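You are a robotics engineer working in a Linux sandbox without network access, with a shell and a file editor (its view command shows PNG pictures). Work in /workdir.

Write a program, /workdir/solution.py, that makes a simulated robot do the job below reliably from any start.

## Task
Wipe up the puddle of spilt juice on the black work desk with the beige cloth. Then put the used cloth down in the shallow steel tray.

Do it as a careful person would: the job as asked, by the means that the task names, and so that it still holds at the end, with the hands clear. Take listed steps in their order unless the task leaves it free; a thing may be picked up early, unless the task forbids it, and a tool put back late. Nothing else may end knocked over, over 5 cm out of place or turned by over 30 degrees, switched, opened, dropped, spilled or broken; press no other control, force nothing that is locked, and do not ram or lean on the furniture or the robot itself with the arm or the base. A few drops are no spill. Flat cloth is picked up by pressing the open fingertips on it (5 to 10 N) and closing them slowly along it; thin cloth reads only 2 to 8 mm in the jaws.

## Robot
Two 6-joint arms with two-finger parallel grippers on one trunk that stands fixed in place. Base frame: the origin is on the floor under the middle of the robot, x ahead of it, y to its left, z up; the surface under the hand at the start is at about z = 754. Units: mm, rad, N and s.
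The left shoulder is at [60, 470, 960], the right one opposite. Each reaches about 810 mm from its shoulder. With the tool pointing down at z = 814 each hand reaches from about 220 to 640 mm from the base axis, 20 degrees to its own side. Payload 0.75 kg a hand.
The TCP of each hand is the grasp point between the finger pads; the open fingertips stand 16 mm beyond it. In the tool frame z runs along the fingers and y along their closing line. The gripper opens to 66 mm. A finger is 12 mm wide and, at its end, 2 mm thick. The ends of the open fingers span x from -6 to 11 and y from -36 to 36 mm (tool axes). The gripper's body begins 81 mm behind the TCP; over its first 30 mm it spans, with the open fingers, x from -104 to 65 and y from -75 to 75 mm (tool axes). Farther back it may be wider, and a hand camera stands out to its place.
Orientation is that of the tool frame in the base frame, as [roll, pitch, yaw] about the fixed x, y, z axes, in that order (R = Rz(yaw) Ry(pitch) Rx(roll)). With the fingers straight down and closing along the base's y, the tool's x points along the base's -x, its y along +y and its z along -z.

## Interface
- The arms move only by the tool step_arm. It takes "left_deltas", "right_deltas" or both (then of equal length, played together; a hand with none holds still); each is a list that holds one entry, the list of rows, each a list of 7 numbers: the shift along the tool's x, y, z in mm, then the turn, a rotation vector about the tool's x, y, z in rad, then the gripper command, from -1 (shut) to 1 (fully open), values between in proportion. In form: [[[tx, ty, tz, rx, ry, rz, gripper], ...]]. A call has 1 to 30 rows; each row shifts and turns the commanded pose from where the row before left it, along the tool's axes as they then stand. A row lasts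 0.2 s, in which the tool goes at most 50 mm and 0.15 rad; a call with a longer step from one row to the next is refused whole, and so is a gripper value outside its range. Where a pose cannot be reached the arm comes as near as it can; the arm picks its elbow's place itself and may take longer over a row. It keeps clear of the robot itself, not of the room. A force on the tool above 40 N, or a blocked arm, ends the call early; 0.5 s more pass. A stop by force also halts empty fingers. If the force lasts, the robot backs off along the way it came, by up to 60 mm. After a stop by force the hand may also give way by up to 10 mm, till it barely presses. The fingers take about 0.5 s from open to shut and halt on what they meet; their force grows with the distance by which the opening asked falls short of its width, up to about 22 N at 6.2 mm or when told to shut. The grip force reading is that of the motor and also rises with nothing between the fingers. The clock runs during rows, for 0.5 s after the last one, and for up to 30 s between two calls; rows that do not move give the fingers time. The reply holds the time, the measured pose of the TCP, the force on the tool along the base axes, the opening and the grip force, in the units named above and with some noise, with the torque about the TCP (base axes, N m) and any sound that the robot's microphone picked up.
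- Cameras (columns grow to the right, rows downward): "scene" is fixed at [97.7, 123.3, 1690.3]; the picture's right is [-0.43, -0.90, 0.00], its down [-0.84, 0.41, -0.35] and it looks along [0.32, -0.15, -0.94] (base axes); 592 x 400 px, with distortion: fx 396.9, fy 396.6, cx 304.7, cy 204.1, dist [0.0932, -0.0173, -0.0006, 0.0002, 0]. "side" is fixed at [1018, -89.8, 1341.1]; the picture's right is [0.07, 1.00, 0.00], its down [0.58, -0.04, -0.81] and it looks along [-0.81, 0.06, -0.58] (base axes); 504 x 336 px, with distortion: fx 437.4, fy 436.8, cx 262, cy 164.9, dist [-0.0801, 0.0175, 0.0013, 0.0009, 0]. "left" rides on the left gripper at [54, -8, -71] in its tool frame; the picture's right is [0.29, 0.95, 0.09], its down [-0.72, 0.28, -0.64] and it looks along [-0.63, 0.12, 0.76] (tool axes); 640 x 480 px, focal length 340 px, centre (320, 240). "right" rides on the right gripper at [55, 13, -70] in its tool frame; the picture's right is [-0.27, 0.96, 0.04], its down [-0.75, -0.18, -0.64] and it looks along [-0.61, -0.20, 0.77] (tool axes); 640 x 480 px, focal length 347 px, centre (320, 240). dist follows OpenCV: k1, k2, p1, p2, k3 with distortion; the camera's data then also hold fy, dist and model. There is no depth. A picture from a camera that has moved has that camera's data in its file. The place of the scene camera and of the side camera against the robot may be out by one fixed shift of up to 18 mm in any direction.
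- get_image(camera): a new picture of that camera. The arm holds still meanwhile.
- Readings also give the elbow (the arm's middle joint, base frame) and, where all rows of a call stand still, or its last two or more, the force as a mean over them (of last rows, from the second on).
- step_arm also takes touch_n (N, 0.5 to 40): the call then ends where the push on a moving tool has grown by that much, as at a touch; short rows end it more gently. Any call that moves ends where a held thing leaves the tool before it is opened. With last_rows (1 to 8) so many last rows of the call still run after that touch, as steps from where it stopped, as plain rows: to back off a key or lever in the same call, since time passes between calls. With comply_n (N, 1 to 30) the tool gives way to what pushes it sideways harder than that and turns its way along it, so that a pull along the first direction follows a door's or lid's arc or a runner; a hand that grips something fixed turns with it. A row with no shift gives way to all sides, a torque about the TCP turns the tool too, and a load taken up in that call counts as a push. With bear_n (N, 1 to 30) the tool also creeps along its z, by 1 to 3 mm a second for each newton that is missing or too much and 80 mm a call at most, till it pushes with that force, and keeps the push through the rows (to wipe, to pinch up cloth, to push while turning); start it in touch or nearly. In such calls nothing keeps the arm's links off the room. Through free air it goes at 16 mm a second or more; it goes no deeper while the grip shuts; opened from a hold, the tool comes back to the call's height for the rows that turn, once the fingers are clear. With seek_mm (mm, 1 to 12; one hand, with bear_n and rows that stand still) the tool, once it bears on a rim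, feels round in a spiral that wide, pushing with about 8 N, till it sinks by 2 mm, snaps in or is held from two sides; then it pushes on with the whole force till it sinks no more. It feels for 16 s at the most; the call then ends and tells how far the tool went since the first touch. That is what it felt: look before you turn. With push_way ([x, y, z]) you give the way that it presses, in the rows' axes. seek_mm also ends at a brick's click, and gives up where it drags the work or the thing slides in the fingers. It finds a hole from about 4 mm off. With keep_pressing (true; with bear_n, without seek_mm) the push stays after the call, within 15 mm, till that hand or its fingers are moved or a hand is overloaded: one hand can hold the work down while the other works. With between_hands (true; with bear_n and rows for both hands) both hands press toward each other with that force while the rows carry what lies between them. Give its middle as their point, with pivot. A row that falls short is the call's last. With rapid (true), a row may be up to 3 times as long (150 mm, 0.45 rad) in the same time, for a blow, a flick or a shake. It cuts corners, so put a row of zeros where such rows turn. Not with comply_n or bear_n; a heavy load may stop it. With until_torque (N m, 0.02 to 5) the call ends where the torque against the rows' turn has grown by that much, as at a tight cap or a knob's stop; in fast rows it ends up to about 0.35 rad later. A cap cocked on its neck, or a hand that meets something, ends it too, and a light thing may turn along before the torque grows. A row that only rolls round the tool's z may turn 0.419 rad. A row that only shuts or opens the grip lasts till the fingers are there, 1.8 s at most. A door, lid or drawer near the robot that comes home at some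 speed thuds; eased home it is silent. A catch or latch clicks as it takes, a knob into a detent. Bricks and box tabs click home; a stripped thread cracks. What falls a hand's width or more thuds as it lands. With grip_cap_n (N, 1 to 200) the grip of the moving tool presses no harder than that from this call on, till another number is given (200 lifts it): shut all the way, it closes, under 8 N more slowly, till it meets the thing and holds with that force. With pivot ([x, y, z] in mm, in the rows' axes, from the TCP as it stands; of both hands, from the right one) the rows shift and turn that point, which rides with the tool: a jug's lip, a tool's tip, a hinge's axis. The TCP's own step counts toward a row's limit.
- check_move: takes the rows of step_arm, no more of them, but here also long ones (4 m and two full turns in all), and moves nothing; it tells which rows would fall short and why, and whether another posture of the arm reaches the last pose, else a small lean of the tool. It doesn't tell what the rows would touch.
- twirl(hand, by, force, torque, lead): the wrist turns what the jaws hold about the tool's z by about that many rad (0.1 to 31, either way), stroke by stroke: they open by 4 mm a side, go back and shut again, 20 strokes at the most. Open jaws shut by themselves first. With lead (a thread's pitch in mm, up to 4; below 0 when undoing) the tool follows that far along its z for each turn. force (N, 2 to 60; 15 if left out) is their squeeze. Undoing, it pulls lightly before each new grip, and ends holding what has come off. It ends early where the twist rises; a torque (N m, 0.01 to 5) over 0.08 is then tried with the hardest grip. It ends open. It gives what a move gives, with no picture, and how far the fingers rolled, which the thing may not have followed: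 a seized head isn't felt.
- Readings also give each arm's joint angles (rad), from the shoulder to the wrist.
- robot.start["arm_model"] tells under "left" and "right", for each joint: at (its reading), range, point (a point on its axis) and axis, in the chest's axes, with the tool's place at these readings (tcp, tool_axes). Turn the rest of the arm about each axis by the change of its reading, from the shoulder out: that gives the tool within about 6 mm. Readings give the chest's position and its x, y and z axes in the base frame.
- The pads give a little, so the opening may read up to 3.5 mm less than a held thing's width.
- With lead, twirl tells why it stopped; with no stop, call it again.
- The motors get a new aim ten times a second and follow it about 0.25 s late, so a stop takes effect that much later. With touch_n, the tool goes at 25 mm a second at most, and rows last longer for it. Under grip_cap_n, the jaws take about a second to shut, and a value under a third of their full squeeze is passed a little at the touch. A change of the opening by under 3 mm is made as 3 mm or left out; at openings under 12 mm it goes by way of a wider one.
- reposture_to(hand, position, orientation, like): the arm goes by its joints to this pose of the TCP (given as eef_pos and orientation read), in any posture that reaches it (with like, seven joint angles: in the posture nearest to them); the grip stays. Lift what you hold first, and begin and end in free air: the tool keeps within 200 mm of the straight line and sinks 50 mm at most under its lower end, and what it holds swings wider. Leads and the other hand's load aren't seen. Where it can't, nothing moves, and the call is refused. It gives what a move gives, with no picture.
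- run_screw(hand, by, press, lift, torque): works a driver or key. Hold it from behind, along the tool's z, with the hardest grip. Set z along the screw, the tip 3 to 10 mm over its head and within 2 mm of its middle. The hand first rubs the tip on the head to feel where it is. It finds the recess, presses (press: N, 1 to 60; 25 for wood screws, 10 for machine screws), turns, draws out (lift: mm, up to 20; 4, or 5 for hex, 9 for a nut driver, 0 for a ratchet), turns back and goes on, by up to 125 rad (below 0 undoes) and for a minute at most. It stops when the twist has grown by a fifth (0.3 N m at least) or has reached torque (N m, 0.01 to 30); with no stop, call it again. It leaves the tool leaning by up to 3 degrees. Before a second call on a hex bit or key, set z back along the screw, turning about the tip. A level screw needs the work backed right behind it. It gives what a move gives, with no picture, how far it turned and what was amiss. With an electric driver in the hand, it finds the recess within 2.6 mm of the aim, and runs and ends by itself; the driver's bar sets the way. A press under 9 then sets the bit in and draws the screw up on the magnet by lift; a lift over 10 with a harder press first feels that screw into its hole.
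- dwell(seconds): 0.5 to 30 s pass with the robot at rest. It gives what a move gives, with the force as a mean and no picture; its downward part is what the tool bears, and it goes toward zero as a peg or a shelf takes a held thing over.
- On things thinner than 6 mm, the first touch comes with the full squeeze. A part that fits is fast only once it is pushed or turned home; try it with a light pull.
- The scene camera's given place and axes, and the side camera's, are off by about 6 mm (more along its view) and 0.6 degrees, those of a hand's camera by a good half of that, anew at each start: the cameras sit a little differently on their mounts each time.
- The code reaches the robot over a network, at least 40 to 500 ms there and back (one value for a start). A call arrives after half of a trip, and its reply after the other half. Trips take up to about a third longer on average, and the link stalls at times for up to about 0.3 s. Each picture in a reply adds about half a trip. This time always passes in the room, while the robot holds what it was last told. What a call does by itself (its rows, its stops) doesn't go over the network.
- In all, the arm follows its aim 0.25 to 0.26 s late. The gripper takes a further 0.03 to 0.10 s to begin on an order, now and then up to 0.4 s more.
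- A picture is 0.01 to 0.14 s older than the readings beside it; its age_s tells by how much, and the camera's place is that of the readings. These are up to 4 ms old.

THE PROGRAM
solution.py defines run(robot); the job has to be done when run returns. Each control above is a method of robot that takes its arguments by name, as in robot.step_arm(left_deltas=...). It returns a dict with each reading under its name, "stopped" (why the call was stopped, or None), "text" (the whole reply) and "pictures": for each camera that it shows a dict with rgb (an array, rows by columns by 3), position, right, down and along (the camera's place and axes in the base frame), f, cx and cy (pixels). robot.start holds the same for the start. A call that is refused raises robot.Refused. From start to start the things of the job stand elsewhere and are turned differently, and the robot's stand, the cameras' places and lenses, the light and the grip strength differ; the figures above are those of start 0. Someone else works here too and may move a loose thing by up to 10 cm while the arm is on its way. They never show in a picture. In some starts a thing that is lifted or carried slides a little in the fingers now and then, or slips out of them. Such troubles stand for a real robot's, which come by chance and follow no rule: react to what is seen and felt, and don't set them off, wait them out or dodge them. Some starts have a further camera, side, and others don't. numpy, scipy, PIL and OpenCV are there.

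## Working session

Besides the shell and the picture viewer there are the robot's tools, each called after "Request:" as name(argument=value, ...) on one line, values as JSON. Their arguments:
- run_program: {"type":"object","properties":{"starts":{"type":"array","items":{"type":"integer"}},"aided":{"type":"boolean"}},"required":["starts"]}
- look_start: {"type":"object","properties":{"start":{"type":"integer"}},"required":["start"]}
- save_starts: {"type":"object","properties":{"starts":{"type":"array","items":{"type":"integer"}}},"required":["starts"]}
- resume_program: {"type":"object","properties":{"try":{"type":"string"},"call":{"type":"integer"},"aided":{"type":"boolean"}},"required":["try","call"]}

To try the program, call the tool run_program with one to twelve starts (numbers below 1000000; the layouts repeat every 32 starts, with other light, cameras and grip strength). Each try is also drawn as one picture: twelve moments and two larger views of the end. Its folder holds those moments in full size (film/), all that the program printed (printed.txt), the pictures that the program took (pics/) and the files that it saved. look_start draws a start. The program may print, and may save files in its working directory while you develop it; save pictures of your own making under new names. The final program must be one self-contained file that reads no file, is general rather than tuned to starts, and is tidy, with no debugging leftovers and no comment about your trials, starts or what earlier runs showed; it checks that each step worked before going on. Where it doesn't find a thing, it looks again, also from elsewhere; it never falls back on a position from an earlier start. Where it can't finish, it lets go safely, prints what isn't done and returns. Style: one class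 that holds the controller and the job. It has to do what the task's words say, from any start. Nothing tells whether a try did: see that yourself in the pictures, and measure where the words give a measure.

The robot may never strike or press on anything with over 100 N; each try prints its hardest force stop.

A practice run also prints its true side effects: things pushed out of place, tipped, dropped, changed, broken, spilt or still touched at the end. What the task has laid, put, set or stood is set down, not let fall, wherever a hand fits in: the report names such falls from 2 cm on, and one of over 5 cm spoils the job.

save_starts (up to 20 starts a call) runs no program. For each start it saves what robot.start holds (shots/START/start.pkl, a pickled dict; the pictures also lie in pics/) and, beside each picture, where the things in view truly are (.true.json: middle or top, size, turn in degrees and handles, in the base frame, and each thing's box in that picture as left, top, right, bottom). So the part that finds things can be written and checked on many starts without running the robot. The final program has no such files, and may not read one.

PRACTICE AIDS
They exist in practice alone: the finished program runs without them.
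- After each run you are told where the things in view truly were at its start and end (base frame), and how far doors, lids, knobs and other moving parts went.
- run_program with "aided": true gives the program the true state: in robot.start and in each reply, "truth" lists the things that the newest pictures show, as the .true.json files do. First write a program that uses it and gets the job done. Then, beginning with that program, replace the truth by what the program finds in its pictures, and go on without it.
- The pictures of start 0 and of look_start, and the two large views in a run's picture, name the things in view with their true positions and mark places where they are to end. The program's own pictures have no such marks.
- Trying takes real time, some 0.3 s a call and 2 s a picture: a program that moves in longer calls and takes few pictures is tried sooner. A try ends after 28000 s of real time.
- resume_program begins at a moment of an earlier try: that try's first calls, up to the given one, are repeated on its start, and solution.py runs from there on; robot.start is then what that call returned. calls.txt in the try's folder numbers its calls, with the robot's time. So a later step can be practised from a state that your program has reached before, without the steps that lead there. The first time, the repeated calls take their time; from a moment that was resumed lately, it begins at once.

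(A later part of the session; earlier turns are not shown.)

View /workdir/view/a.png

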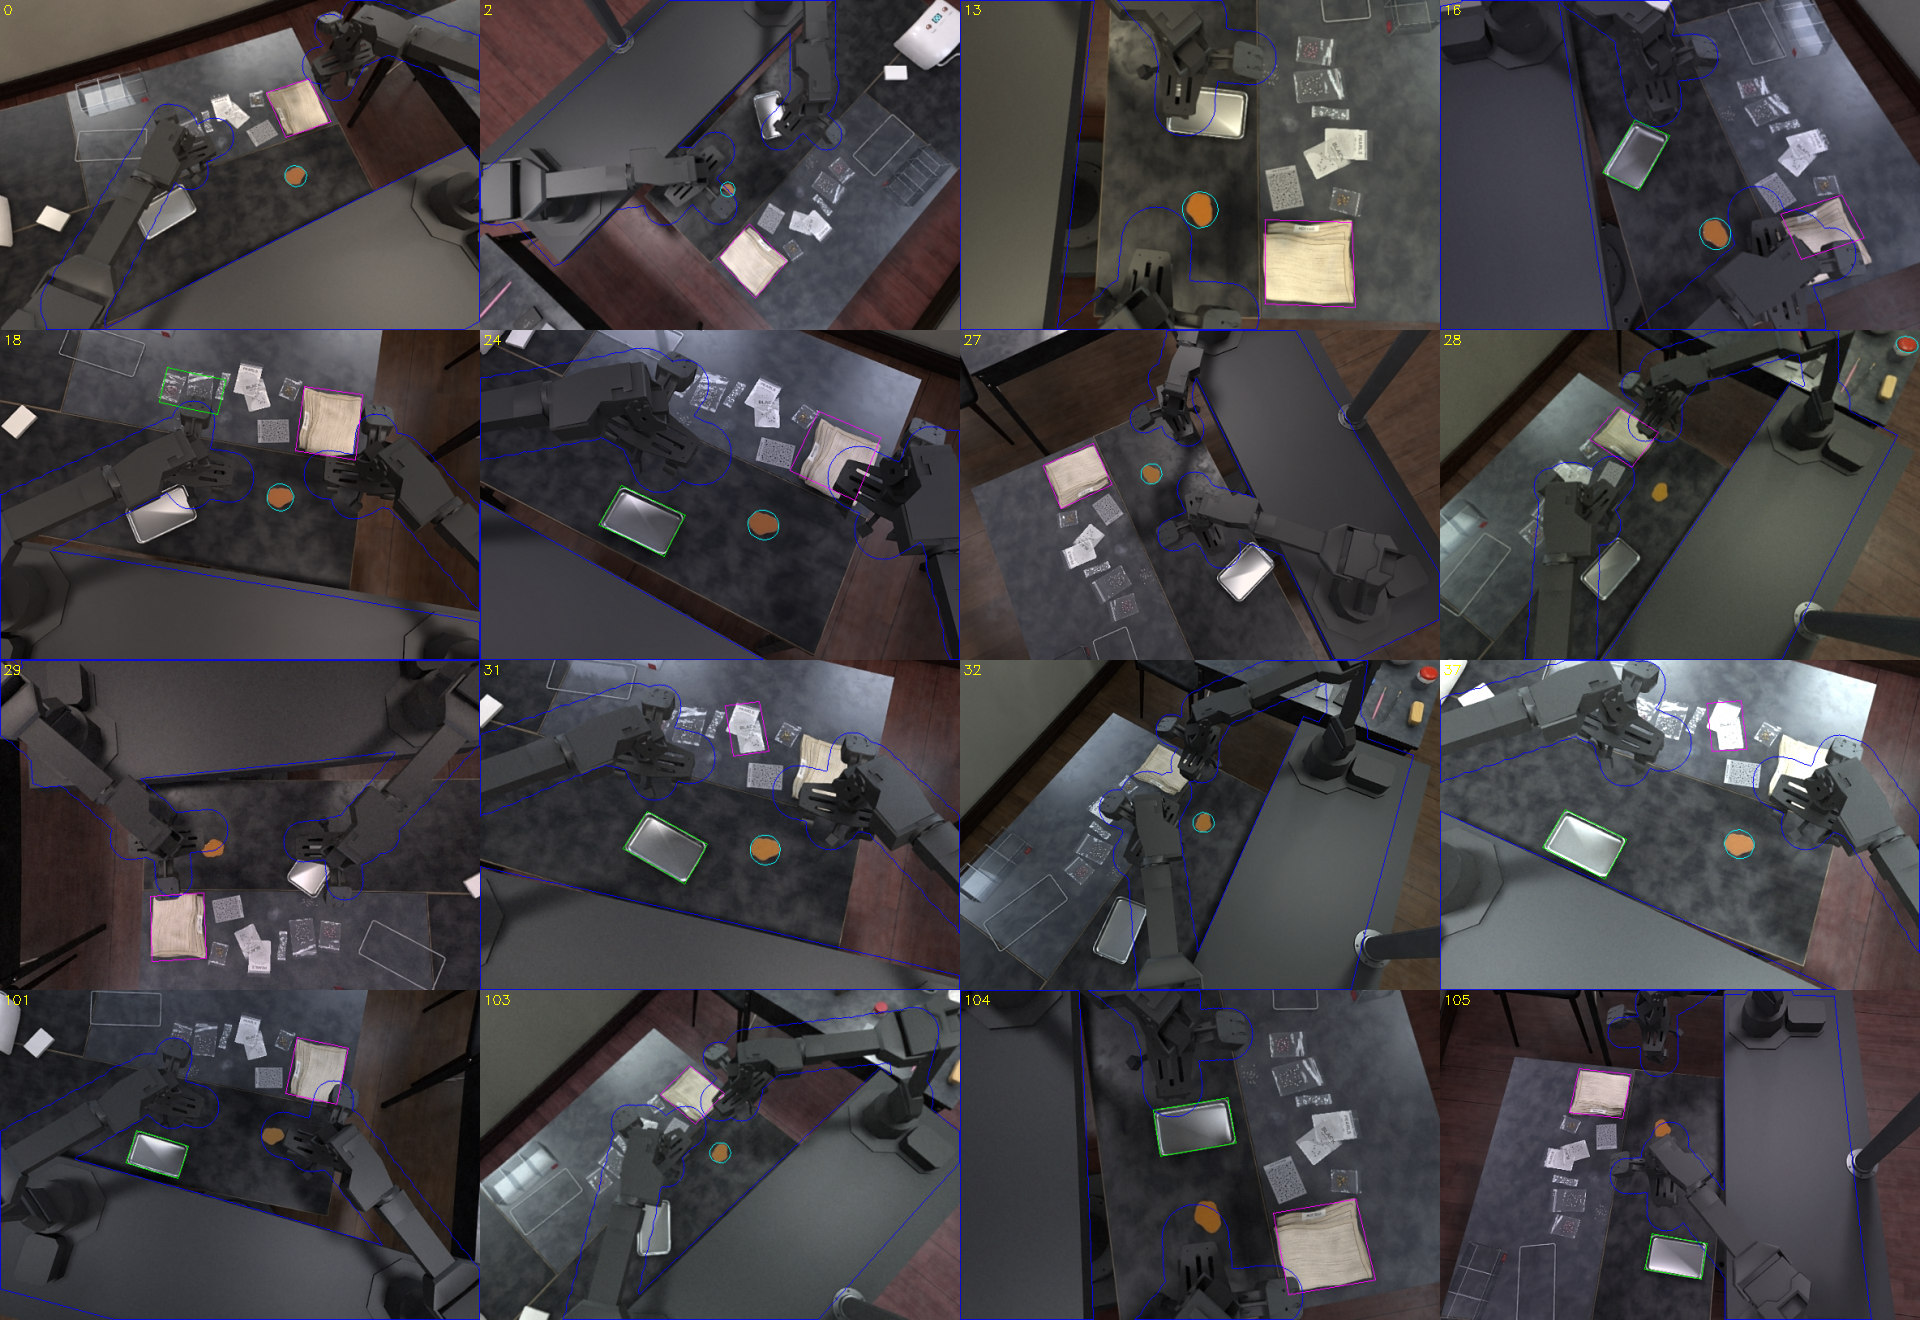

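```bash
cd /workdir && ls -la . src runs && cat src/a_head.py && cat src/b_vision.py
```

```text
.:
total 52
drwxr-xr-x  8 agent agent 4096 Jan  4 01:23 .
drwxr-xr-x 22 root  root  4096 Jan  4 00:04 ..
-rw-r--r--  1 agent agent 2183 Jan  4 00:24 base_exp.py
-rw-r--r--  1 agent agent 1163 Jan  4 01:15 lib.py
drwxr-xr-x  2 agent agent 4096 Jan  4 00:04 pics
drwxr-xr-x  6 agent agent 4096 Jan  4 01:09 runs
-rw-r--r--  1 agent agent  796 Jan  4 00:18 sheet.py
drwxr-xr-x 82 agent agent 4096 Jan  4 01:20 shots
-rw-r--r--  1 agent agent 3195 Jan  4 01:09 solution.py
drwxr-xr-x  2 agent agent 4096 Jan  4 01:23 src
drwxr-xr-x  3 agent agent 4096 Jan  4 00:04 start0
-rw-r--r--  1 agent agent 2507 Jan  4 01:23 tv.py
drwxr-xr-x  2 agent agent 4096 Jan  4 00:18 view

runs:
total 24
drwxr-xr-x 6 agent agent 4096 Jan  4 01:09 .
drwxr-xr-x 8 agent agent 4096 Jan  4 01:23 ..
drwxr-xr-x 4 agent agent 4096 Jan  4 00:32 003_start0
drwxr-xr-x 4 agent agent 4096 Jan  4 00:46 004_start0
drwxr-xr-x 4 agent agent 4096 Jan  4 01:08 005_start0
drwxr-xr-x 4 agent agent 4096 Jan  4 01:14 006_start1

src:
total 32
drwxr-xr-x 2 agent agent  4096 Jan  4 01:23 .
drwxr-xr-x 8 agent agent  4096 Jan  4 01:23 ..
-rw-r--r-- 1 agent agent  1291 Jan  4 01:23 a_head.py
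-rw-r--r-- 1 agent agent 18407 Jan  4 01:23 b_vision.py
"""Wipe up the spilt juice with the cloth, then put the cloth down in the steel tray.

Lengths are in mm and angles in rad.  Things are located on a map made with the scene
camera; the hand cameras tie that map to each arm's own readings.
"""
import itertools

import cv2
import numpy as np
from scipy import ndimage
from scipy.optimize import least_squares
from scipy.spatial.transform import Rotation

# The robot.
SHOULDER = {"left": np.array([60.0, 470.0, 960.0]), "right": np.array([60.0, -470.0, 960.0])}
OTHER = {"left": "right", "right": "left"}
ARM_SPAN = 596.0                # shoulder to wrist, a little short of full stretch
HAND_LENGTH = 200.0             # wrist to TCP
TIP = 16.0                      # TCP to fingertips
PLATE = np.array([[-180.0, -605.0, 785.0], [178.0, 605.0, 835.0]])  # the board the arms stand on
HAND_HULL = np.array([[65, 25, -66], [65, -25, -66], [-104, 25, -81], [-104, -25, -81],
                      [35, 75, -81], [35, -75, -81], [-35, 75, -81], [-35, -75, -81],
                      [0, 105, -115], [0, -105, -115]], float)
UP = np.array([0.0, 0.0, 1.0])

# The things.
DESK_GUESS = 750.0              # only the plane of the map; the hands see and feel the true height
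TRAY_HALF = np.array([79.0, 49.0])
TRAY_RIM = 17.0
CLOTH_THICKNESS = 8.0


# ---------------------------------------------------------------- geometry

def heading(yaw):
    return np.array([np.cos(yaw), np.sin(yaw)])


def axes(yaw):
    """Rows: the directions along and across something that is turned by yaw."""
    return np.array([heading(yaw), heading(yaw + np.pi / 2)])


def bearing(vector):
    return np.arctan2(vector[..., 1], vector[..., 0])


def wrap(angle, period=2 * np.pi):
    return (angle + period / 2) % period - period / 2


def at_height(xy, z):
    xy = np.asarray(xy, float)[..., :2]
    return np.concatenate([xy, np.full(xy.shape[:-1] + (1,), z)], axis=-1)


def tray_outline(tray, margin=0.0):
    signs = np.array([[1, 1], [1, 0], [1, -1], [0, -1], [-1, -1], [-1, 0], [-1, 1], [0, 1]])
    return tray["centre"] + (signs * (TRAY_HALF + margin)) @ axes(tray["yaw"])


def tray_distance(tray, xy):
    local = (xy - tray["centre"]) @ axes(tray["yaw"]).T
    return np.linalg.norm(np.maximum(np.abs(local) - TRAY_HALF, 0), axis=-1)


# ---------------------------------------------------------------- pictures

def project(view, points):
    """Pixels of base-frame points, and whether they fall within the picture."""
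    rel = np.asarray(points, float) - view["position"]
    depth = np.maximum(rel @ view["along"], 1.0)
    x, y = rel @ view["right"] / depth, rel @ view["down"] / depth
    r2 = np.minimum(x * x + y * y, 2.0)
    if view.get("dist") is not None:
        k1, k2, p1, p2, k3 = view["dist"][:5]
        gain = 1 + r2 * (k1 + r2 * (k2 + r2 * k3))
        x, y = (x * gain + 2 * p1 * x * y + p2 * (r2 + 2 * x * x),
                y * gain + 2 * p2 * x * y + p1 * (r2 + 2 * y * y))
    u, v = view["f"] * x + view["cx"], view.get("fy", view["f"]) * y + view["cy"]
    rows, cols = view["rgb"].shape[:2]
    inside = (depth > 1) & (r2 < 2) & (u > 1) & (u < cols - 2) & (v > 1) & (v < rows - 2)
    return np.clip(np.stack([u, v], axis=-1), -4000, 4000), inside


def to_plane(view, pixels, z):
    """Where the rays through these pixels meet the level plane at z."""
    matrix = np.array([[view["f"], 0, view["cx"]], [0, view.get("fy", view["f"]), view["cy"]], [0, 0, 1]])
    flat = cv2.undistortPoints(np.asarray(pixels, float).reshape(-1, 1, 2), matrix, view.get("dist"))[:, 0]
    rays = flat[:, :1] * view["right"] + flat[:, 1:] * view["down"] + view["along"]
    return (view["position"] + rays * (z - view["position"][2]) / np.minimum(rays[:, 2:], -0.05))[:, :2]


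def turned(view, rotation_vector):
    """The view with its camera turned about the view's pivot."""
    turn = Rotation.from_rotvec(rotation_vector)
    result = dict(view, **{key: turn.apply(view[key]) for key in ("right", "down", "along")})
    result["position"] = view["pivot"] + turn.apply(view["position"] - view["pivot"])
    return result


def colour_layers(rgb):
    """Log brightness, warmth and greenness against the picture's own grey, and where it is burnt out."""
    smooth = cv2.GaussianBlur(rgb.astype(np.float32), (0, 0), 1.0)
    red, green, blue = cv2.split(np.log(smooth + 4))
    light = np.log(cv2.GaussianBlur(rgb.astype(np.float32).mean(axis=2), (0, 0), 0.6) + 4)
    tint = np.dstack([red - blue, green - (red + blue) / 2])
    samples = tint[::4, ::4][(light[::4, ::4] > np.log(22)) & (light[::4, ::4] < np.log(170))]
    grey = np.zeros(2, np.float32)
    for width in (0.15, 0.12, 0.1, 0.1, 0.1):
        weight = np.exp(-((samples - grey) ** 2).sum(axis=1) / (2 * width ** 2))
        grey = weight @ samples / max(weight.sum(), 1e-6)
    return np.dstack([light, tint - grey, smooth.max(axis=2) > 243]).astype(np.float32)


def robot_mask(view, readings):
    """The pixels of a fixed camera that the arms and their board may cover."""
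    mask = np.zeros(view["rgb"].shape[:2], np.uint8)
    for hand, shoulder in SHOULDER.items():
        tcp = np.array(readings[hand + "_eef_pos"], float)
        turn = Rotation.from_euler("xyz", readings[hand + "_orientation"])
        elbow = np.array(readings[hand + "_elbow"], float)
        wrist, palm, snout, one_side, other_side = tcp + turn.apply(
            [[0, 0, -HAND_LENGTH], [0, 0, -110], [-85, 0, -100], [0, 75, -110], [0, -75, -110]])
        for a, b, radius in ((shoulder - 100 * UP, shoulder, 75), (shoulder, elbow, 45), (elbow, wrist, 48),
                             (wrist, tcp, 45), (palm, snout, 38), (one_side, other_side, 42)):
            points = np.linspace(a, b, 14)
            depths = np.maximum((points - view["position"]) @ view["along"], 50.0)
            for (u, v), depth in zip(project(view, points)[0], depths):
                cv2.circle(mask, (int(u), int(v)), int(view["f"] * radius / depth), 1, -1)
    xs, ys = np.linspace(*PLATE[:, 0], 4), np.linspace(*PLATE[:, 1], 11)
    for i, j in itertools.product(range(len(xs) - 1), range(len(ys) - 1)):
        pixels, _ = project(view, list(itertools.product(xs[i:i + 2], ys[j:j + 2], PLATE[:, 2])))
        cv2.fillConvexPoly(mask, cv2.convexHull(pixels.astype(np.int32)), 1)
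    return mask


def finger_mask(view, tcp, rotation, opening):
    """The pixels of a hand camera that the hand's own fingers may cover."""
    mask = np.zeros(view["rgb"].shape[:2], np.uint8)
    for side in (-1, 1):
        corners = [[x, side * (opening / 2 + y), z]
                   for z, xs, ys in ((18, (-8, 12), (-2, 5)), (-15, (-14, 15), (-2, 20)), (-55, (-22, 20), (-2, 42)))
                   for x in xs for y in ys]
        pixels, _ = project(view, tcp + np.array(corners) @ rotation.T)
        cv2.fillConvexPoly(mask, cv2.convexHull(pixels.astype(np.int32)), 1)
    return mask


def make_view(camera, picture, readings):
    """A picture with its colour layers and a last layer that tells where the robot is in the way."""
    view = dict(picture, rgb=np.asarray(picture["rgb"]), on_hand=camera in SHOULDER)
    for key in ("position", "right", "down", "along", "dist"):
        if view.get(key) is not None:
            view[key] = np.array(view[key], float)
    if view["on_hand"]:
        view["pivot"] = np.array(readings[camera + "_eef_pos"], float)
        rotation = Rotation.from_euler("xyz", readings[camera + "_orientation"]).as_matrix()
        hidden = finger_mask(view, view["pivot"], rotation, readings[camera + "_grip_width"])
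    else:
        view["pivot"] = view["position"]
        hidden = robot_mask(view, readings)
    view["layers"] = colour_layers(view["rgb"])
    view["hidden"] = hidden
    return view


def sample(view, grid, z):
    """The colour layers at a 2-D array of places on the plane z, and which of them are in sight."""
    pixels, inside = project(view, at_height(grid, z))
    pixels = pixels.astype(np.float32)
    layers = cv2.remap(view["layers"], pixels, None, cv2.INTER_LINEAR, borderMode=cv2.BORDER_REPLICATE)
    return layers, inside & (cv2.remap(view["hidden"], pixels, None, cv2.INTER_NEAREST) == 0)


def make_grid(low, high, cell):
    return np.stack(np.meshgrid(np.arange(low[0], high[0], cell), np.arange(low[1], high[1], cell),
                                indexing="ij"), axis=-1)


def within_range(xy, limit=900.0):
    """Places near enough to an arm to be part of the job."""
    return (np.hypot(xy[..., 0] - SHOULDER["left"][0], np.abs(xy[..., 1]) - SHOULDER["left"][1]) < limit) \
        & (xy[..., 0] > -250)


def top_view(view, z, cell, near=None, radius=260.0):
    """The picture redrawn from above: the places, their colour layers and which are in sight."""
    if near is None:
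        coarse = make_grid((-250, -1400), (1000, 1400), 25.0)
        useful = sample(view, coarse, z)[1] & within_range(coarse)
        if view["on_hand"]:
            useful &= np.linalg.norm(coarse - view["position"][:2], axis=-1) < 2 * (view["position"][2] - z)
        places = coarse[useful] if useful.any() else coarse[0, :1]
        grid = make_grid(places.min(axis=0) - 100, places.max(axis=0) + 100, cell)
    else:
        grid = make_grid(near - radius, near + radius, cell)
    return (grid, *sample(view, grid, z))


def disc(radius):
    size = 2 * int(round(radius)) + 1
    return cv2.getStructuringElement(cv2.MORPH_ELLIPSE, (size, size))


def blobs(mask, cell, smallest, largest, border=30.0):
    """Each patch of the mask within these areas: a window around it, and the filled patch in that window."""
    count, labels, stats, _ = cv2.connectedComponentsWithStats(mask.astype(np.uint8), connectivity=4)
    pad = int(border / cell)
    for label in range(1, count):
        left, top, width, height, cells = stats[label]
        if smallest <= cells * cell ** 2 <= largest:
            window = np.s_[max(top - pad, 0):top + height + pad, max(left - pad, 0):left + width + pad]
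            yield window, ndimage.binary_fill_holes(labels[window] == label)


def signed_distance(patch, cell):
    """Distance from the patch's edge: positive outside, negative inside."""
    patch = patch.astype(np.uint8)
    return cell * (cv2.distanceTransform(1 - patch, cv2.DIST_L2, 3) - cv2.distanceTransform(patch, cv2.DIST_L2, 3))


def best_of(found):
    return max(found, key=lambda thing: thing["score"], default=None)


# ---------------------------------------------------------------- finding the things

def find_puddle(view, z, near=None):
    """A strongly coloured, roundish patch with dark bare desk all around it."""
    cell = 2.5
    grid, layers, seen = top_view(view, z, cell, near, 150.0)
    mask = cv2.morphologyEx((layers[..., 1] > 0.42).astype(np.uint8), cv2.MORPH_OPEN, disc(2))
    mask = cv2.morphologyEx(mask, cv2.MORPH_CLOSE, disc(3))
    found = []
    for window, patch in blobs(mask, cell, 500, 14000):
        light, warmth = layers[window][..., 0], layers[window][..., 1]
        distance = signed_distance(patch, cell)
        ring = (distance > 7) & (distance < 25)
        places = grid[window][patch]
        centre, radius = cv2.minEnclosingCircle(places.astype(np.float32))
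        roundness = len(places) * cell ** 2 / (np.pi * radius ** 2)
        bare = np.mean(warmth[ring] < 0.25)
        contrast = np.median(light[patch]) - np.median(light[ring])
        in_picture = project(view, at_height(grid[window][distance < 6], z))[1].all()
        if in_picture and within_range(np.array(centre), 830) and roundness > 0.35 and bare > 0.8 \
                and contrast > -0.45 and seen[window][patch].mean() > 0.6:
            score = roundness + bare + min(np.median(warmth[patch]), 0.9) + min(len(places) * cell ** 2 / 2000, 1) \
                - np.percentile(light[ring], 90) + np.percentile(light[ring], 50)
            found.append({"centre": np.array(centre), "radius": radius, "score": score,
                          "whole": seen[window][distance < 6].all()})
    return best_of(found)


def find_cloth(view, z, near=None, tray=None):
    """A bright, faintly warm patch of the cloth's size; tray is an empty tray to leave out."""
    cell = 2.5
    grid, layers, seen = top_view(view, z + CLOTH_THICKNESS, cell, near)
    light, warmth, _, burnt = cv2.split(cv2.GaussianBlur(layers, (0, 0), 1.0))
    warmth = np.where(burnt > 0.3, np.maximum(warmth, 0.1), warmth)
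    likeness = light + 3.5 * np.clip(warmth, -0.1, 0.15) - 2.0 * np.clip(warmth - 0.45, 0, 0.2)
    allowed = project(view, at_height(grid, z + CLOTH_THICKNESS))[1]
    if tray is not None:
        allowed &= tray_distance(tray, grid) > 3
    found = []
    for level in np.arange(4.3, 6.0, 0.12):
        mask = cv2.morphologyEx(((likeness > level) & allowed).astype(np.uint8), cv2.MORPH_CLOSE, disc(1))
        for window, patch in blobs(cv2.morphologyEx(mask, cv2.MORPH_OPEN, disc(6)), cell, 7000, 60000):
            distance = signed_distance(patch, cell)
            ring, hem = (distance > 3) & (distance < 11), (distance < -3) & (distance > -11)
            open_ring = ring & seen[window]
            if open_ring.sum() < 0.4 * ring.sum():
                continue
            places = grid[window][patch]
            middle, sides, degrees = cv2.minAreaRect(places.astype(np.float32))
            area = len(places) * cell ** 2
            tint = np.median(warmth[window][patch])
            edge = np.percentile(likeness[window][hem], 12) - np.percentile(likeness[window][open_ring], 88)
            warmer = tint - np.percentile(warmth[window][open_ring], 35)
            if not within_range(np.array(middle), 850) or edge < 0.15 or warmer < 0.05 or tint > 0.5:
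                continue
            score = min(edge, 0.6) + 0.3 * edge + 5 * min(warmer, 0.15) + area / max(sides[0] * sides[1], 1) \
                - abs(np.log(area / 22000))
            found.append({"centre": places.mean(axis=0), "size": np.array(sorted(sides, reverse=True)),
                          "yaw": np.radians(degrees) + (0 if sides[0] > sides[1] else np.pi / 2),
                          "places": places, "score": score, "whole": open_ring.sum() > 0.93 * ring.sum()})
    return best_of([thing for thing in found if thing["score"] > 1.0])


def tray_guesses(view, z, near=None):
    """Likely (centre, yaw) of the tray: rectangles of its size that are brighter inside along every side."""
    cell = 3.5
    grid, layers, seen = top_view(view, z + TRAY_RIM, cell, near)
    light = layers[..., 0]
    size = int(np.hypot(*light.shape))
    middle = (light.shape[1] / 2, light.shape[0] / 2)
    half = np.round(TRAY_HALF / cell).astype(int)
    slack = 5 if view["on_hand"] else 3
    guesses = []
    for degrees in range(0, 180, 5):
        matrix = cv2.getRotationMatrix2D(middle, degrees, 1.0)
        matrix[:, 2] += size / 2 - np.array(middle)
        image = cv2.warpAffine(light, matrix, (size, size), borderMode=cv2.BORDER_REPLICATE)
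        clear = cv2.warpAffine(seen.astype(np.uint8), matrix, (size, size), flags=cv2.INTER_NEAREST) > 0
        sides = []
        for axis, sign in itertools.product((0, 1), (1, -1)):
            step = np.clip((np.roll(image, sign, axis) - np.roll(image, -2 * sign, axis)) / 0.45, -0.3, 1)
            length = int(1.7 * half[1 - axis]) | 1
            step = cv2.blur(np.where(clear, step, np.float32(0.3)), (length, 1) if axis == 0 else (1, length))
            step = cv2.dilate(step, np.ones((slack, 1) if axis == 0 else (1, slack), np.uint8))
            sides.append(np.roll(step, -sign * half[axis], axis))
        score = sum(sides) / 4 + np.minimum.reduce(sides)
        back = cv2.invertAffineTransform(matrix)
        for _ in range(3):
            _, value, _, (col, row) = cv2.minMaxLoc(score)
            cv2.circle(score, (col, row), int(70 / cell), -1.0, -1)
            guesses.append((value, grid[0, 0] + cell * (back @ [col, row, 1])[::-1], bearing(back[::-1, 1])))
    chosen = []
    for value, centre, yaw in sorted(guesses, key=lambda guess: -guess[0]):
        if value > 0.65 and all(np.linalg.norm(centre - other) > 40 for other, _ in chosen):
            chosen.append((centre, yaw))
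    return chosen[:5]


def rim_line(view, tray, axis, sign, reach):
    """Two pixels on the outermost bright line near one side of the tray and its contrast, or None if hidden."""
    normal, tangent = sign * axes(tray["yaw"])[axis], axes(tray["yaw"])[1 - axis]
    along = np.linspace(-1, 1, 48) * (TRAY_HALF[1 - axis] - 14)
    across = np.arange(-reach, reach + 14, 0.25)
    gap, band = (12, 40) if view["on_hand"] else (20, 32)
    best = None
    for slope in np.linspace(-1, 1, 25) * reach / 100:
        line = tray["centre"] + along[:, None] * (tangent + slope * normal) + TRAY_HALF[axis] * normal
        layers, seen = sample(view, line[:, None] + across[:, None] * normal, tray["z"])
        rows = seen[:, :-band // 2].all(axis=1)
        if rows.mean() < 0.35:
            continue
        profile = layers[rows, :, 0].mean(axis=0)
        outside = np.lib.stride_tricks.sliding_window_view(profile[gap:], band).max(axis=1)
        response = profile[:len(outside)] - outside
        peak = response.argmax()
        if best is None or response[peak] > best[1]:
            ends = line[rows][[0, -1]] + across[peak] * normal
            best = project(view, at_height(ends, tray["z"]))[0], response[peak]
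    return best


def fit_tray(view, z, centre, yaw):
    """Fit the rim.  Seen from a hand, its perspective also gives its height and the hand's true tilt."""
    spread = np.array([15.0, 0.06, 0.06]) if view["on_hand"] else np.array([0.1, 1e-4, 1e-4])
    state = np.array([*centre, yaw, 0.0, 0.0, 0.0])

    def unpack(state):
        return {"centre": state[:2], "yaw": state[2], "z": z + TRAY_RIM + state[3], "tilt": np.append(state[4:], 0)}

    def misfit(state, lines):
        tray = unpack(state)
        level = turned(view, tray["tilt"])
        errors = [(to_plane(level, pixels, tray["z"]) - tray["centre"]) @ axes(tray["yaw"])[axis] * sign
                  - TRAY_HALF[axis] for (axis, sign), (pixels, _) in lines.items()]
        return np.concatenate([*errors, 0.3 * state[3:] / spread])

    for reach in (14.0, 5.0, 2.0) if view["on_hand"] else (9.0, 4.0):
        tray = unpack(state)
        level = turned(view, tray["tilt"])
        lines = {side: rim_line(level, tray, *side, reach) for side in itertools.product((0, 1), (1, -1))}
        lines = {side: line for side, line in lines.items() if line is not None}
        if len(lines) < 3:
            return None
        state = least_squares(misfit, state, args=(lines,), x_scale=[1, 1, 0.01, 1, 0.01, 0.01]).x
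    tray = unpack(state)
    local = make_grid(-TRAY_HALF - 24, TRAY_HALF + 24, 2.0)
    layers, seen = sample(turned(view, tray["tilt"]), tray["centre"] + local @ axes(tray["yaw"]), tray["z"])
    beyond = (np.abs(local) - TRAY_HALF).max(axis=-1)
    floor, around = seen & (beyond < -18), seen & (beyond > 8)
    if floor.sum() < 200 or around.sum() < 200:
        return None
    brighter, warmer = (np.median(layers[floor], axis=0) - np.median(layers[around], axis=0))[:2]
    contrast = min(line[1] for line in lines.values())
    tray["error"] = np.abs(misfit(state, lines)[:-3]).max()
    tray["whole"] = len(lines) == 4
    tray["score"] = min(contrast, 0.6) + min(brighter, 0.6) + 0.3 * tray["whole"] - 0.1 * tray["error"]
    return tray if contrast > 0.12 and brighter > 0.12 and warmer < 0.16 and tray["error"] < 4 else None


def find_tray(view, z, near=None):
    fits = [fit_tray(view, z, centre, yaw) for centre, yaw in tray_guesses(view, z, near)]
    return best_of([tray for tray in fits if tray is not None and within_range(tray["centre"])])
```

```bash
cd /workdir && cat base_exp.py && echo ------- && cat solution.py && echo ------ && cat tv.py && echo ----- && cat lib.py && cat sheet.py; nproc; free -g
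```

```text
import numpy as np, cv2, json, pickle
from scipy.spatial.transform import Rotation as Rot
SH={'left':np.array([60.,470,960]),'right':np.array([60.,-470,960])}
def frame(hand,p,tilt=0.,roll=0.):
    a=np.arctan2(p[1]-SH[hand][1],p[0]-SH[hand][0])
    R0=np.diag([-1.,1,-1])
    return Rot.from_euler('z',a).as_matrix()@Rot.from_euler('y',-tilt).as_matrix()@R0@Rot.from_euler('z',roll).as_matrix()
class X:
    def __init__(s,robot):
        s.r=robot; s.last=robot.start; s.g={'left':1.,'right':1.}
        s.cmd={h:s.pose(h) for h in SH}
        s.n=0
    def pose(s,h):
        return np.array(s.last[h+'_eef_pos'],float),Rot.from_euler('xyz',s.last[h+'_orientation']).as_matrix()
    def log(s,h,tag=''):
        p,R=s.pose(h); l=s.last
        print(f"{tag} t={l['t']} {h} pos={p} err={(p-s.cmd[h][0]).round(1)} rerr={np.degrees(Rot.from_matrix(R@s.cmd[h][1].T).as_rotvec()).round(1)} F={l[h+'_wrist_force']} T={l[h+'_ft_torque']} w={l[h+'_grip_width']} gf={l[h+'_grasp_force']} q={l[h+'_joint angles']} stop={l['stopped']}")
    def rows(s,h,p,R,step=40,turn=.14,g=None):
        p0,R0=s.cmd[h]
        rv=Rot.from_matrix(R0.T@R).as_rotvec()
        n=max(1,int(np.ceil(max(np.linalg.norm(p-p0)/step,np.linalg.norm(rv)/turn))))
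        out=[]
        for i in range(n):
            Ri=R0@Rot.from_rotvec(rv*i/n).as_matrix()
            out.append([*(Ri.T@(p-p0)/n),*(rv/n),s.g[h]])
        s.cmd[h]=(np.array(p,float),R)
        return out
    def send(s,h,rows,tag='',**kw):
        for i in range(0,len(rows),30):
            s.last=s.r.step_arm(**{h+'_deltas':[[[float(v) for v in r] for r in rows[i:i+30]]]},**kw)
            s.log(h,tag)
            if s.last['stopped']: print(s.last['text']); break
    def move(s,h,p,R=None,step=40,tag='move',**kw):
        s.send(h,s.rows(h,np.array(p,float),s.cmd[h][1] if R is None else R,step),tag,**kw)
    def still(s,h,n): return [[0,0,0,0,0,0,s.g[h]] for _ in range(n)]
    def pic(s,*cams):
        for c in cams:
            r=s.r.get_image(camera=c)
            for t in r.get('truth',[]) if isinstance(r.get('truth'),list) else []:
                if 'cloth' in t['name'] and c==cams[0]: print('   truth',t)
        return r
-------
import numpy as np, cv2, json, pickle
from scipy.spatial.transform import Rotation as Rot
SH={'left':np.array([60.,470,960]),'right':np.array([60.,-470,960])}
def frame(hand,p,tilt=0.,roll=0.):
    a=np.arctan2(p[1]-SH[hand][1],p[0]-SH[hand][0])
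    R0=np.diag([-1.,1,-1])
    return Rot.from_euler('z',a).as_matrix()@Rot.from_euler('y',-tilt).as_matrix()@R0@Rot.from_euler('z',roll).as_matrix()
class X:
    def __init__(s,robot):
        s.r=robot; s.last=robot.start; s.g={'left':1.,'right':1.}
        s.cmd={h:s.pose(h) for h in SH}
        s.n=0
    def pose(s,h):
        return np.array(s.last[h+'_eef_pos'],float),Rot.from_euler('xyz',s.last[h+'_orientation']).as_matrix()
    def log(s,h,tag=''):
        p,R=s.pose(h); l=s.last
        print(f"{tag} t={l['t']} {h} pos={p} err={(p-s.cmd[h][0]).round(1)} rerr={np.degrees(Rot.from_matrix(R@s.cmd[h][1].T).as_rotvec()).round(1)} F={l[h+'_wrist_force']} T={l[h+'_ft_torque']} w={l[h+'_grip_width']} gf={l[h+'_grasp_force']} q={l[h+'_joint angles']} stop={l['stopped']}")
    def rows(s,h,p,R,step=40,turn=.14,g=None):
        p0,R0=s.cmd[h]
        rv=Rot.from_matrix(R0.T@R).as_rotvec()
        n=max(1,int(np.ceil(max(np.linalg.norm(p-p0)/step,np.linalg.norm(rv)/turn))))
        out=[]
        for i in range(n):
            Ri=R0@Rot.from_rotvec(rv*i/n).as_matrix()
            out.append([*(Ri.T@(p-p0)/n),*(rv/n),s.g[h]])
        s.cmd[h]=(np.array(p,float),R)
        return out
    def send(s,h,rows,tag='',**kw):
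        for i in range(0,len(rows),30):
            s.last=s.r.step_arm(**{h+'_deltas':[[[float(v) for v in r] for r in rows[i:i+30]]]},**kw)
            s.log(h,tag)
            if s.last['stopped']: print(s.last['text']); break
    def move(s,h,p,R=None,step=40,tag='move',**kw):
        s.send(h,s.rows(h,np.array(p,float),s.cmd[h][1] if R is None else R,step),tag,**kw)
    def still(s,h,n): return [[0,0,0,0,0,0,s.g[h]] for _ in range(n)]
    def pic(s,*cams):
        for c in cams:
            r=s.r.get_image(camera=c)
            for t in r.get('truth',[]) if isinstance(r.get('truth'),list) else []:
                if 'cloth' in t['name'] and c==cams[0]: print('   truth',t)
        return r
def yawed(yaw): return Rot.from_euler('z',yaw).as_matrix()@np.diag([-1.,1,-1])
def run(robot):
    x=X(robot); h='right'
    c=np.array([558.,-273,752])
    x.move('left',[330,470,1000],frame('left',[330,470]))
    R=yawed(np.radians(-3))
    x.move(h,c+[0,0,120],R)
    x.move(h,c+[0,0,40],R,step=15)
    for z in (30,20,15,10,5):
        x.move(h,c+[0,0,z],R,step=5)
    rows=[[0,0,0,0,0,0,g] for g in np.linspace(1,-1,9)[1:]]; x.g[h]=-1.
    x.send(h,rows+x.still(h,1),'close')
    x.pic('side')
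    x.move(h,c+[0,0,150],R,step=15)
    x.pic('side','right')
    t=np.array([262.,-15,752])
    x.move(h,t+[0,0,150],yawed(np.radians(87)),step=30)
    x.pic('side','right','scene')
    for z in (90,70,55):
        x.move(h,t+[0,0,z],step=8)
        x.pic('side')
    rows=[[0,0,0,0,0,0,g] for g in np.linspace(-0.6,0.2,5)]; x.g[h]=0.2
    x.send(h,rows,'open')
    x.pic('side','right')
    x.move(h,t+[0,0,150],step=10)
    x.pic('side','right')
    x.move(h,[330,-400,950],yawed(0))
    x.pic('side','scene')
------
import os,time,sys
from lib import load,truth,trayrect
from sheet import sheet
exec(open('src/a_head.py').read()+open('src/b_vision.py').read())
def draw(v,z,t,c,p):
    im=v['rgb'][:,:,::-1].copy()
    cv2.drawContours(im,cv2.findContours(v['hidden'],1,1)[0],-1,(255,0,0),1)
    P=lambda q,z,v=v:project(v,at_height(q,z))[0].round().astype(np.int32)
    if t: cv2.polylines(im,[P(tray_outline(t),t['z'],turned(v,t['tilt']))],True,(0,255,0),1)
    if c: cv2.polylines(im,[P(c['centre']+(np.array([[1,1],[1,-1],[-1,-1],[-1,1]])*c['size']/2)@axes(c['yaw']),z+8)],True,(255,0,255),1)
    if p: cv2.polylines(im,[P(p['centre']+p['radius']*heading(np.linspace(0,6.28,20)).T,z)],True,(255,255,0),1)
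    return im
if __name__=='__main__':
    cam=sys.argv[1]
    S=sorted(int(s) for s in os.listdir('shots')) if len(sys.argv)<3 else [int(a) for a in sys.argv[2:]]
    ims=[];labs=[];T=np.zeros(4)
    for s in S:
        d=load(s);th=truth(s)
        if cam not in d['pictures']: continue
        t0=time.process_time();v=make_view(cam,d['pictures'][cam],d)
        t1=time.process_time();t=find_tray(v,750.)
        t2=time.process_time();c=find_cloth(v,750.,tray=t)
        t3=time.process_time();p=find_puddle(v,750.);T+=np.diff([t0,t1,t2,t3,time.process_time()])
        o=f'{s:3d} ';bad=False
        if t is None:o+='NO TRAY ';bad=True
        else:
            o+=f"tray sc={t['score']:.2f} e={t['error']:.1f} w={int(t['whole'])} "
            if 'steel tool tray' in th:
                e=t['centre']-th['steel tool tray']['centre'][:2];o+=f"{e.round()} {np.degrees(wrap(t['yaw']-np.radians(th['steel tool tray']['yaw']),np.pi)):.1f} "
                bad|=np.linalg.norm(e)>40
        if c is None:o+='NO CLOTH ';bad=True
        else:
            o+=f"| cloth sc={c['score']:.2f} w={int(c['whole'])} {c['size'].round()} "
            if 'beige cloth' in th:
                e=c['centre']-th['beige cloth']['centre'][:2];o+=f'{e.round()} ';bad|=np.linalg.norm(e)>40
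        if p is None:o+='NO PUDDLE';bad=True
        else:
            o+=f"| pud sc={p['score']:.2f} w={int(p['whole'])} r={p['radius']:.0f} {p['centre'].round()}"
            if c: dd=np.linalg.norm(p['centre']-c['centre']);o+=f' d={dd:.0f}';bad|=abs(dd-230)>50
        if bad or len(sys.argv)>2 or os.environ.get('ALL'): print(o,'BAD' if bad else '')
        if bad or len(sys.argv)>2: ims.append(draw(v,750.,t,c,p));labs.append(str(s))
    print(T/len(S),len(ims),'of',len(S))
    if ims: sheet(ims[:16],'view/a.png',4,(480,330),labs)
-----
import json,pickle,glob,numpy as np
def load(s): return pickle.load(open(f'/workdir/shots/{s}/start.pkl','rb'))
def truth(s):
    th={}
    for f in glob.glob(f'/workdir/shots/{s}/pics/*.true.json'):
        for t in json.load(open(f))['things']:
            if 'centre' in t: th[t['name']]=t
    return th
import cv2
def project(p,P):
    d=np.asarray(P,float)-p['position']
    z=d@p['along']; x=d@p['right']/z; y=d@p['down']/z
    if p.get('dist') is not None:
        k1,k2,p1,p2,k3=p['dist']; r=x*x+y*y; g=1+k1*r+k2*r*r+k3*r**3
        x,y=x*g+2*p1*x*y+p2*(r+2*x*x),y*g+p1*(r+2*y*y)+2*p2*x*y
    return np.stack([p['f']*x+p['cx'],p.get('fy',p['f'])*y+p['cy']],-1)
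def trayrect(t,z=None,size=(160,100)):
    a=np.radians(t['yaw']);u=np.array([np.cos(a),np.sin(a)]);v=np.array([-u[1],u[0]])
    return np.array([[*(np.array(t['centre'][:2])+u*i*size[0]/2+v*j*size[1]/2),t['foot_top_z'][1] if z is None else z] for i,j in((1,1),(1,-1),(-1,-1),(-1,1))])
def loadpic(f):
    p=json.load(open(f[:-4]+'.json'))
    for k in('position','right','down','along','dist'):
        if k in p:p[k]=np.array(p[k],float)
    p['rgb']=cv2.imread(f)[:,:,::-1].copy(); return p
import sys, cv2, numpy as np, os
def sheet(files, out, cols=3, size=None, labels=None):
    ims=[]
    for i,f in enumerate(files):
        im=cv2.imread(f) if isinstance(f,str) else f.copy()
        if im is None: im=np.zeros((400,592,3),np.uint8)
        if size is None: size=(im.shape[1],im.shape[0])
        im=cv2.resize(im,size,interpolation=cv2.INTER_AREA if size[0]<im.shape[1] else cv2.INTER_CUBIC)
        lab=labels[i] if labels else (f[-40:] if isinstance(f,str) else str(i))
        cv2.putText(im,lab,(3,14),0,0.45,(0,255,255),1)
        ims.append(im)
    while len(ims)%cols: ims.append(np.zeros_like(ims[0]))
    cv2.imwrite(out,np.vstack([np.hstack(ims[i:i+cols]) for i in range(0,len(ims),cols)]))
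if __name__=='__main__':
    sheet(sys.argv[3:],sys.argv[1],int(sys.argv[2]))
2
               total        used        free      shared  buff/cache   available
Mem:               3           0           3           0           0           3
Swap:              0           0           0
```

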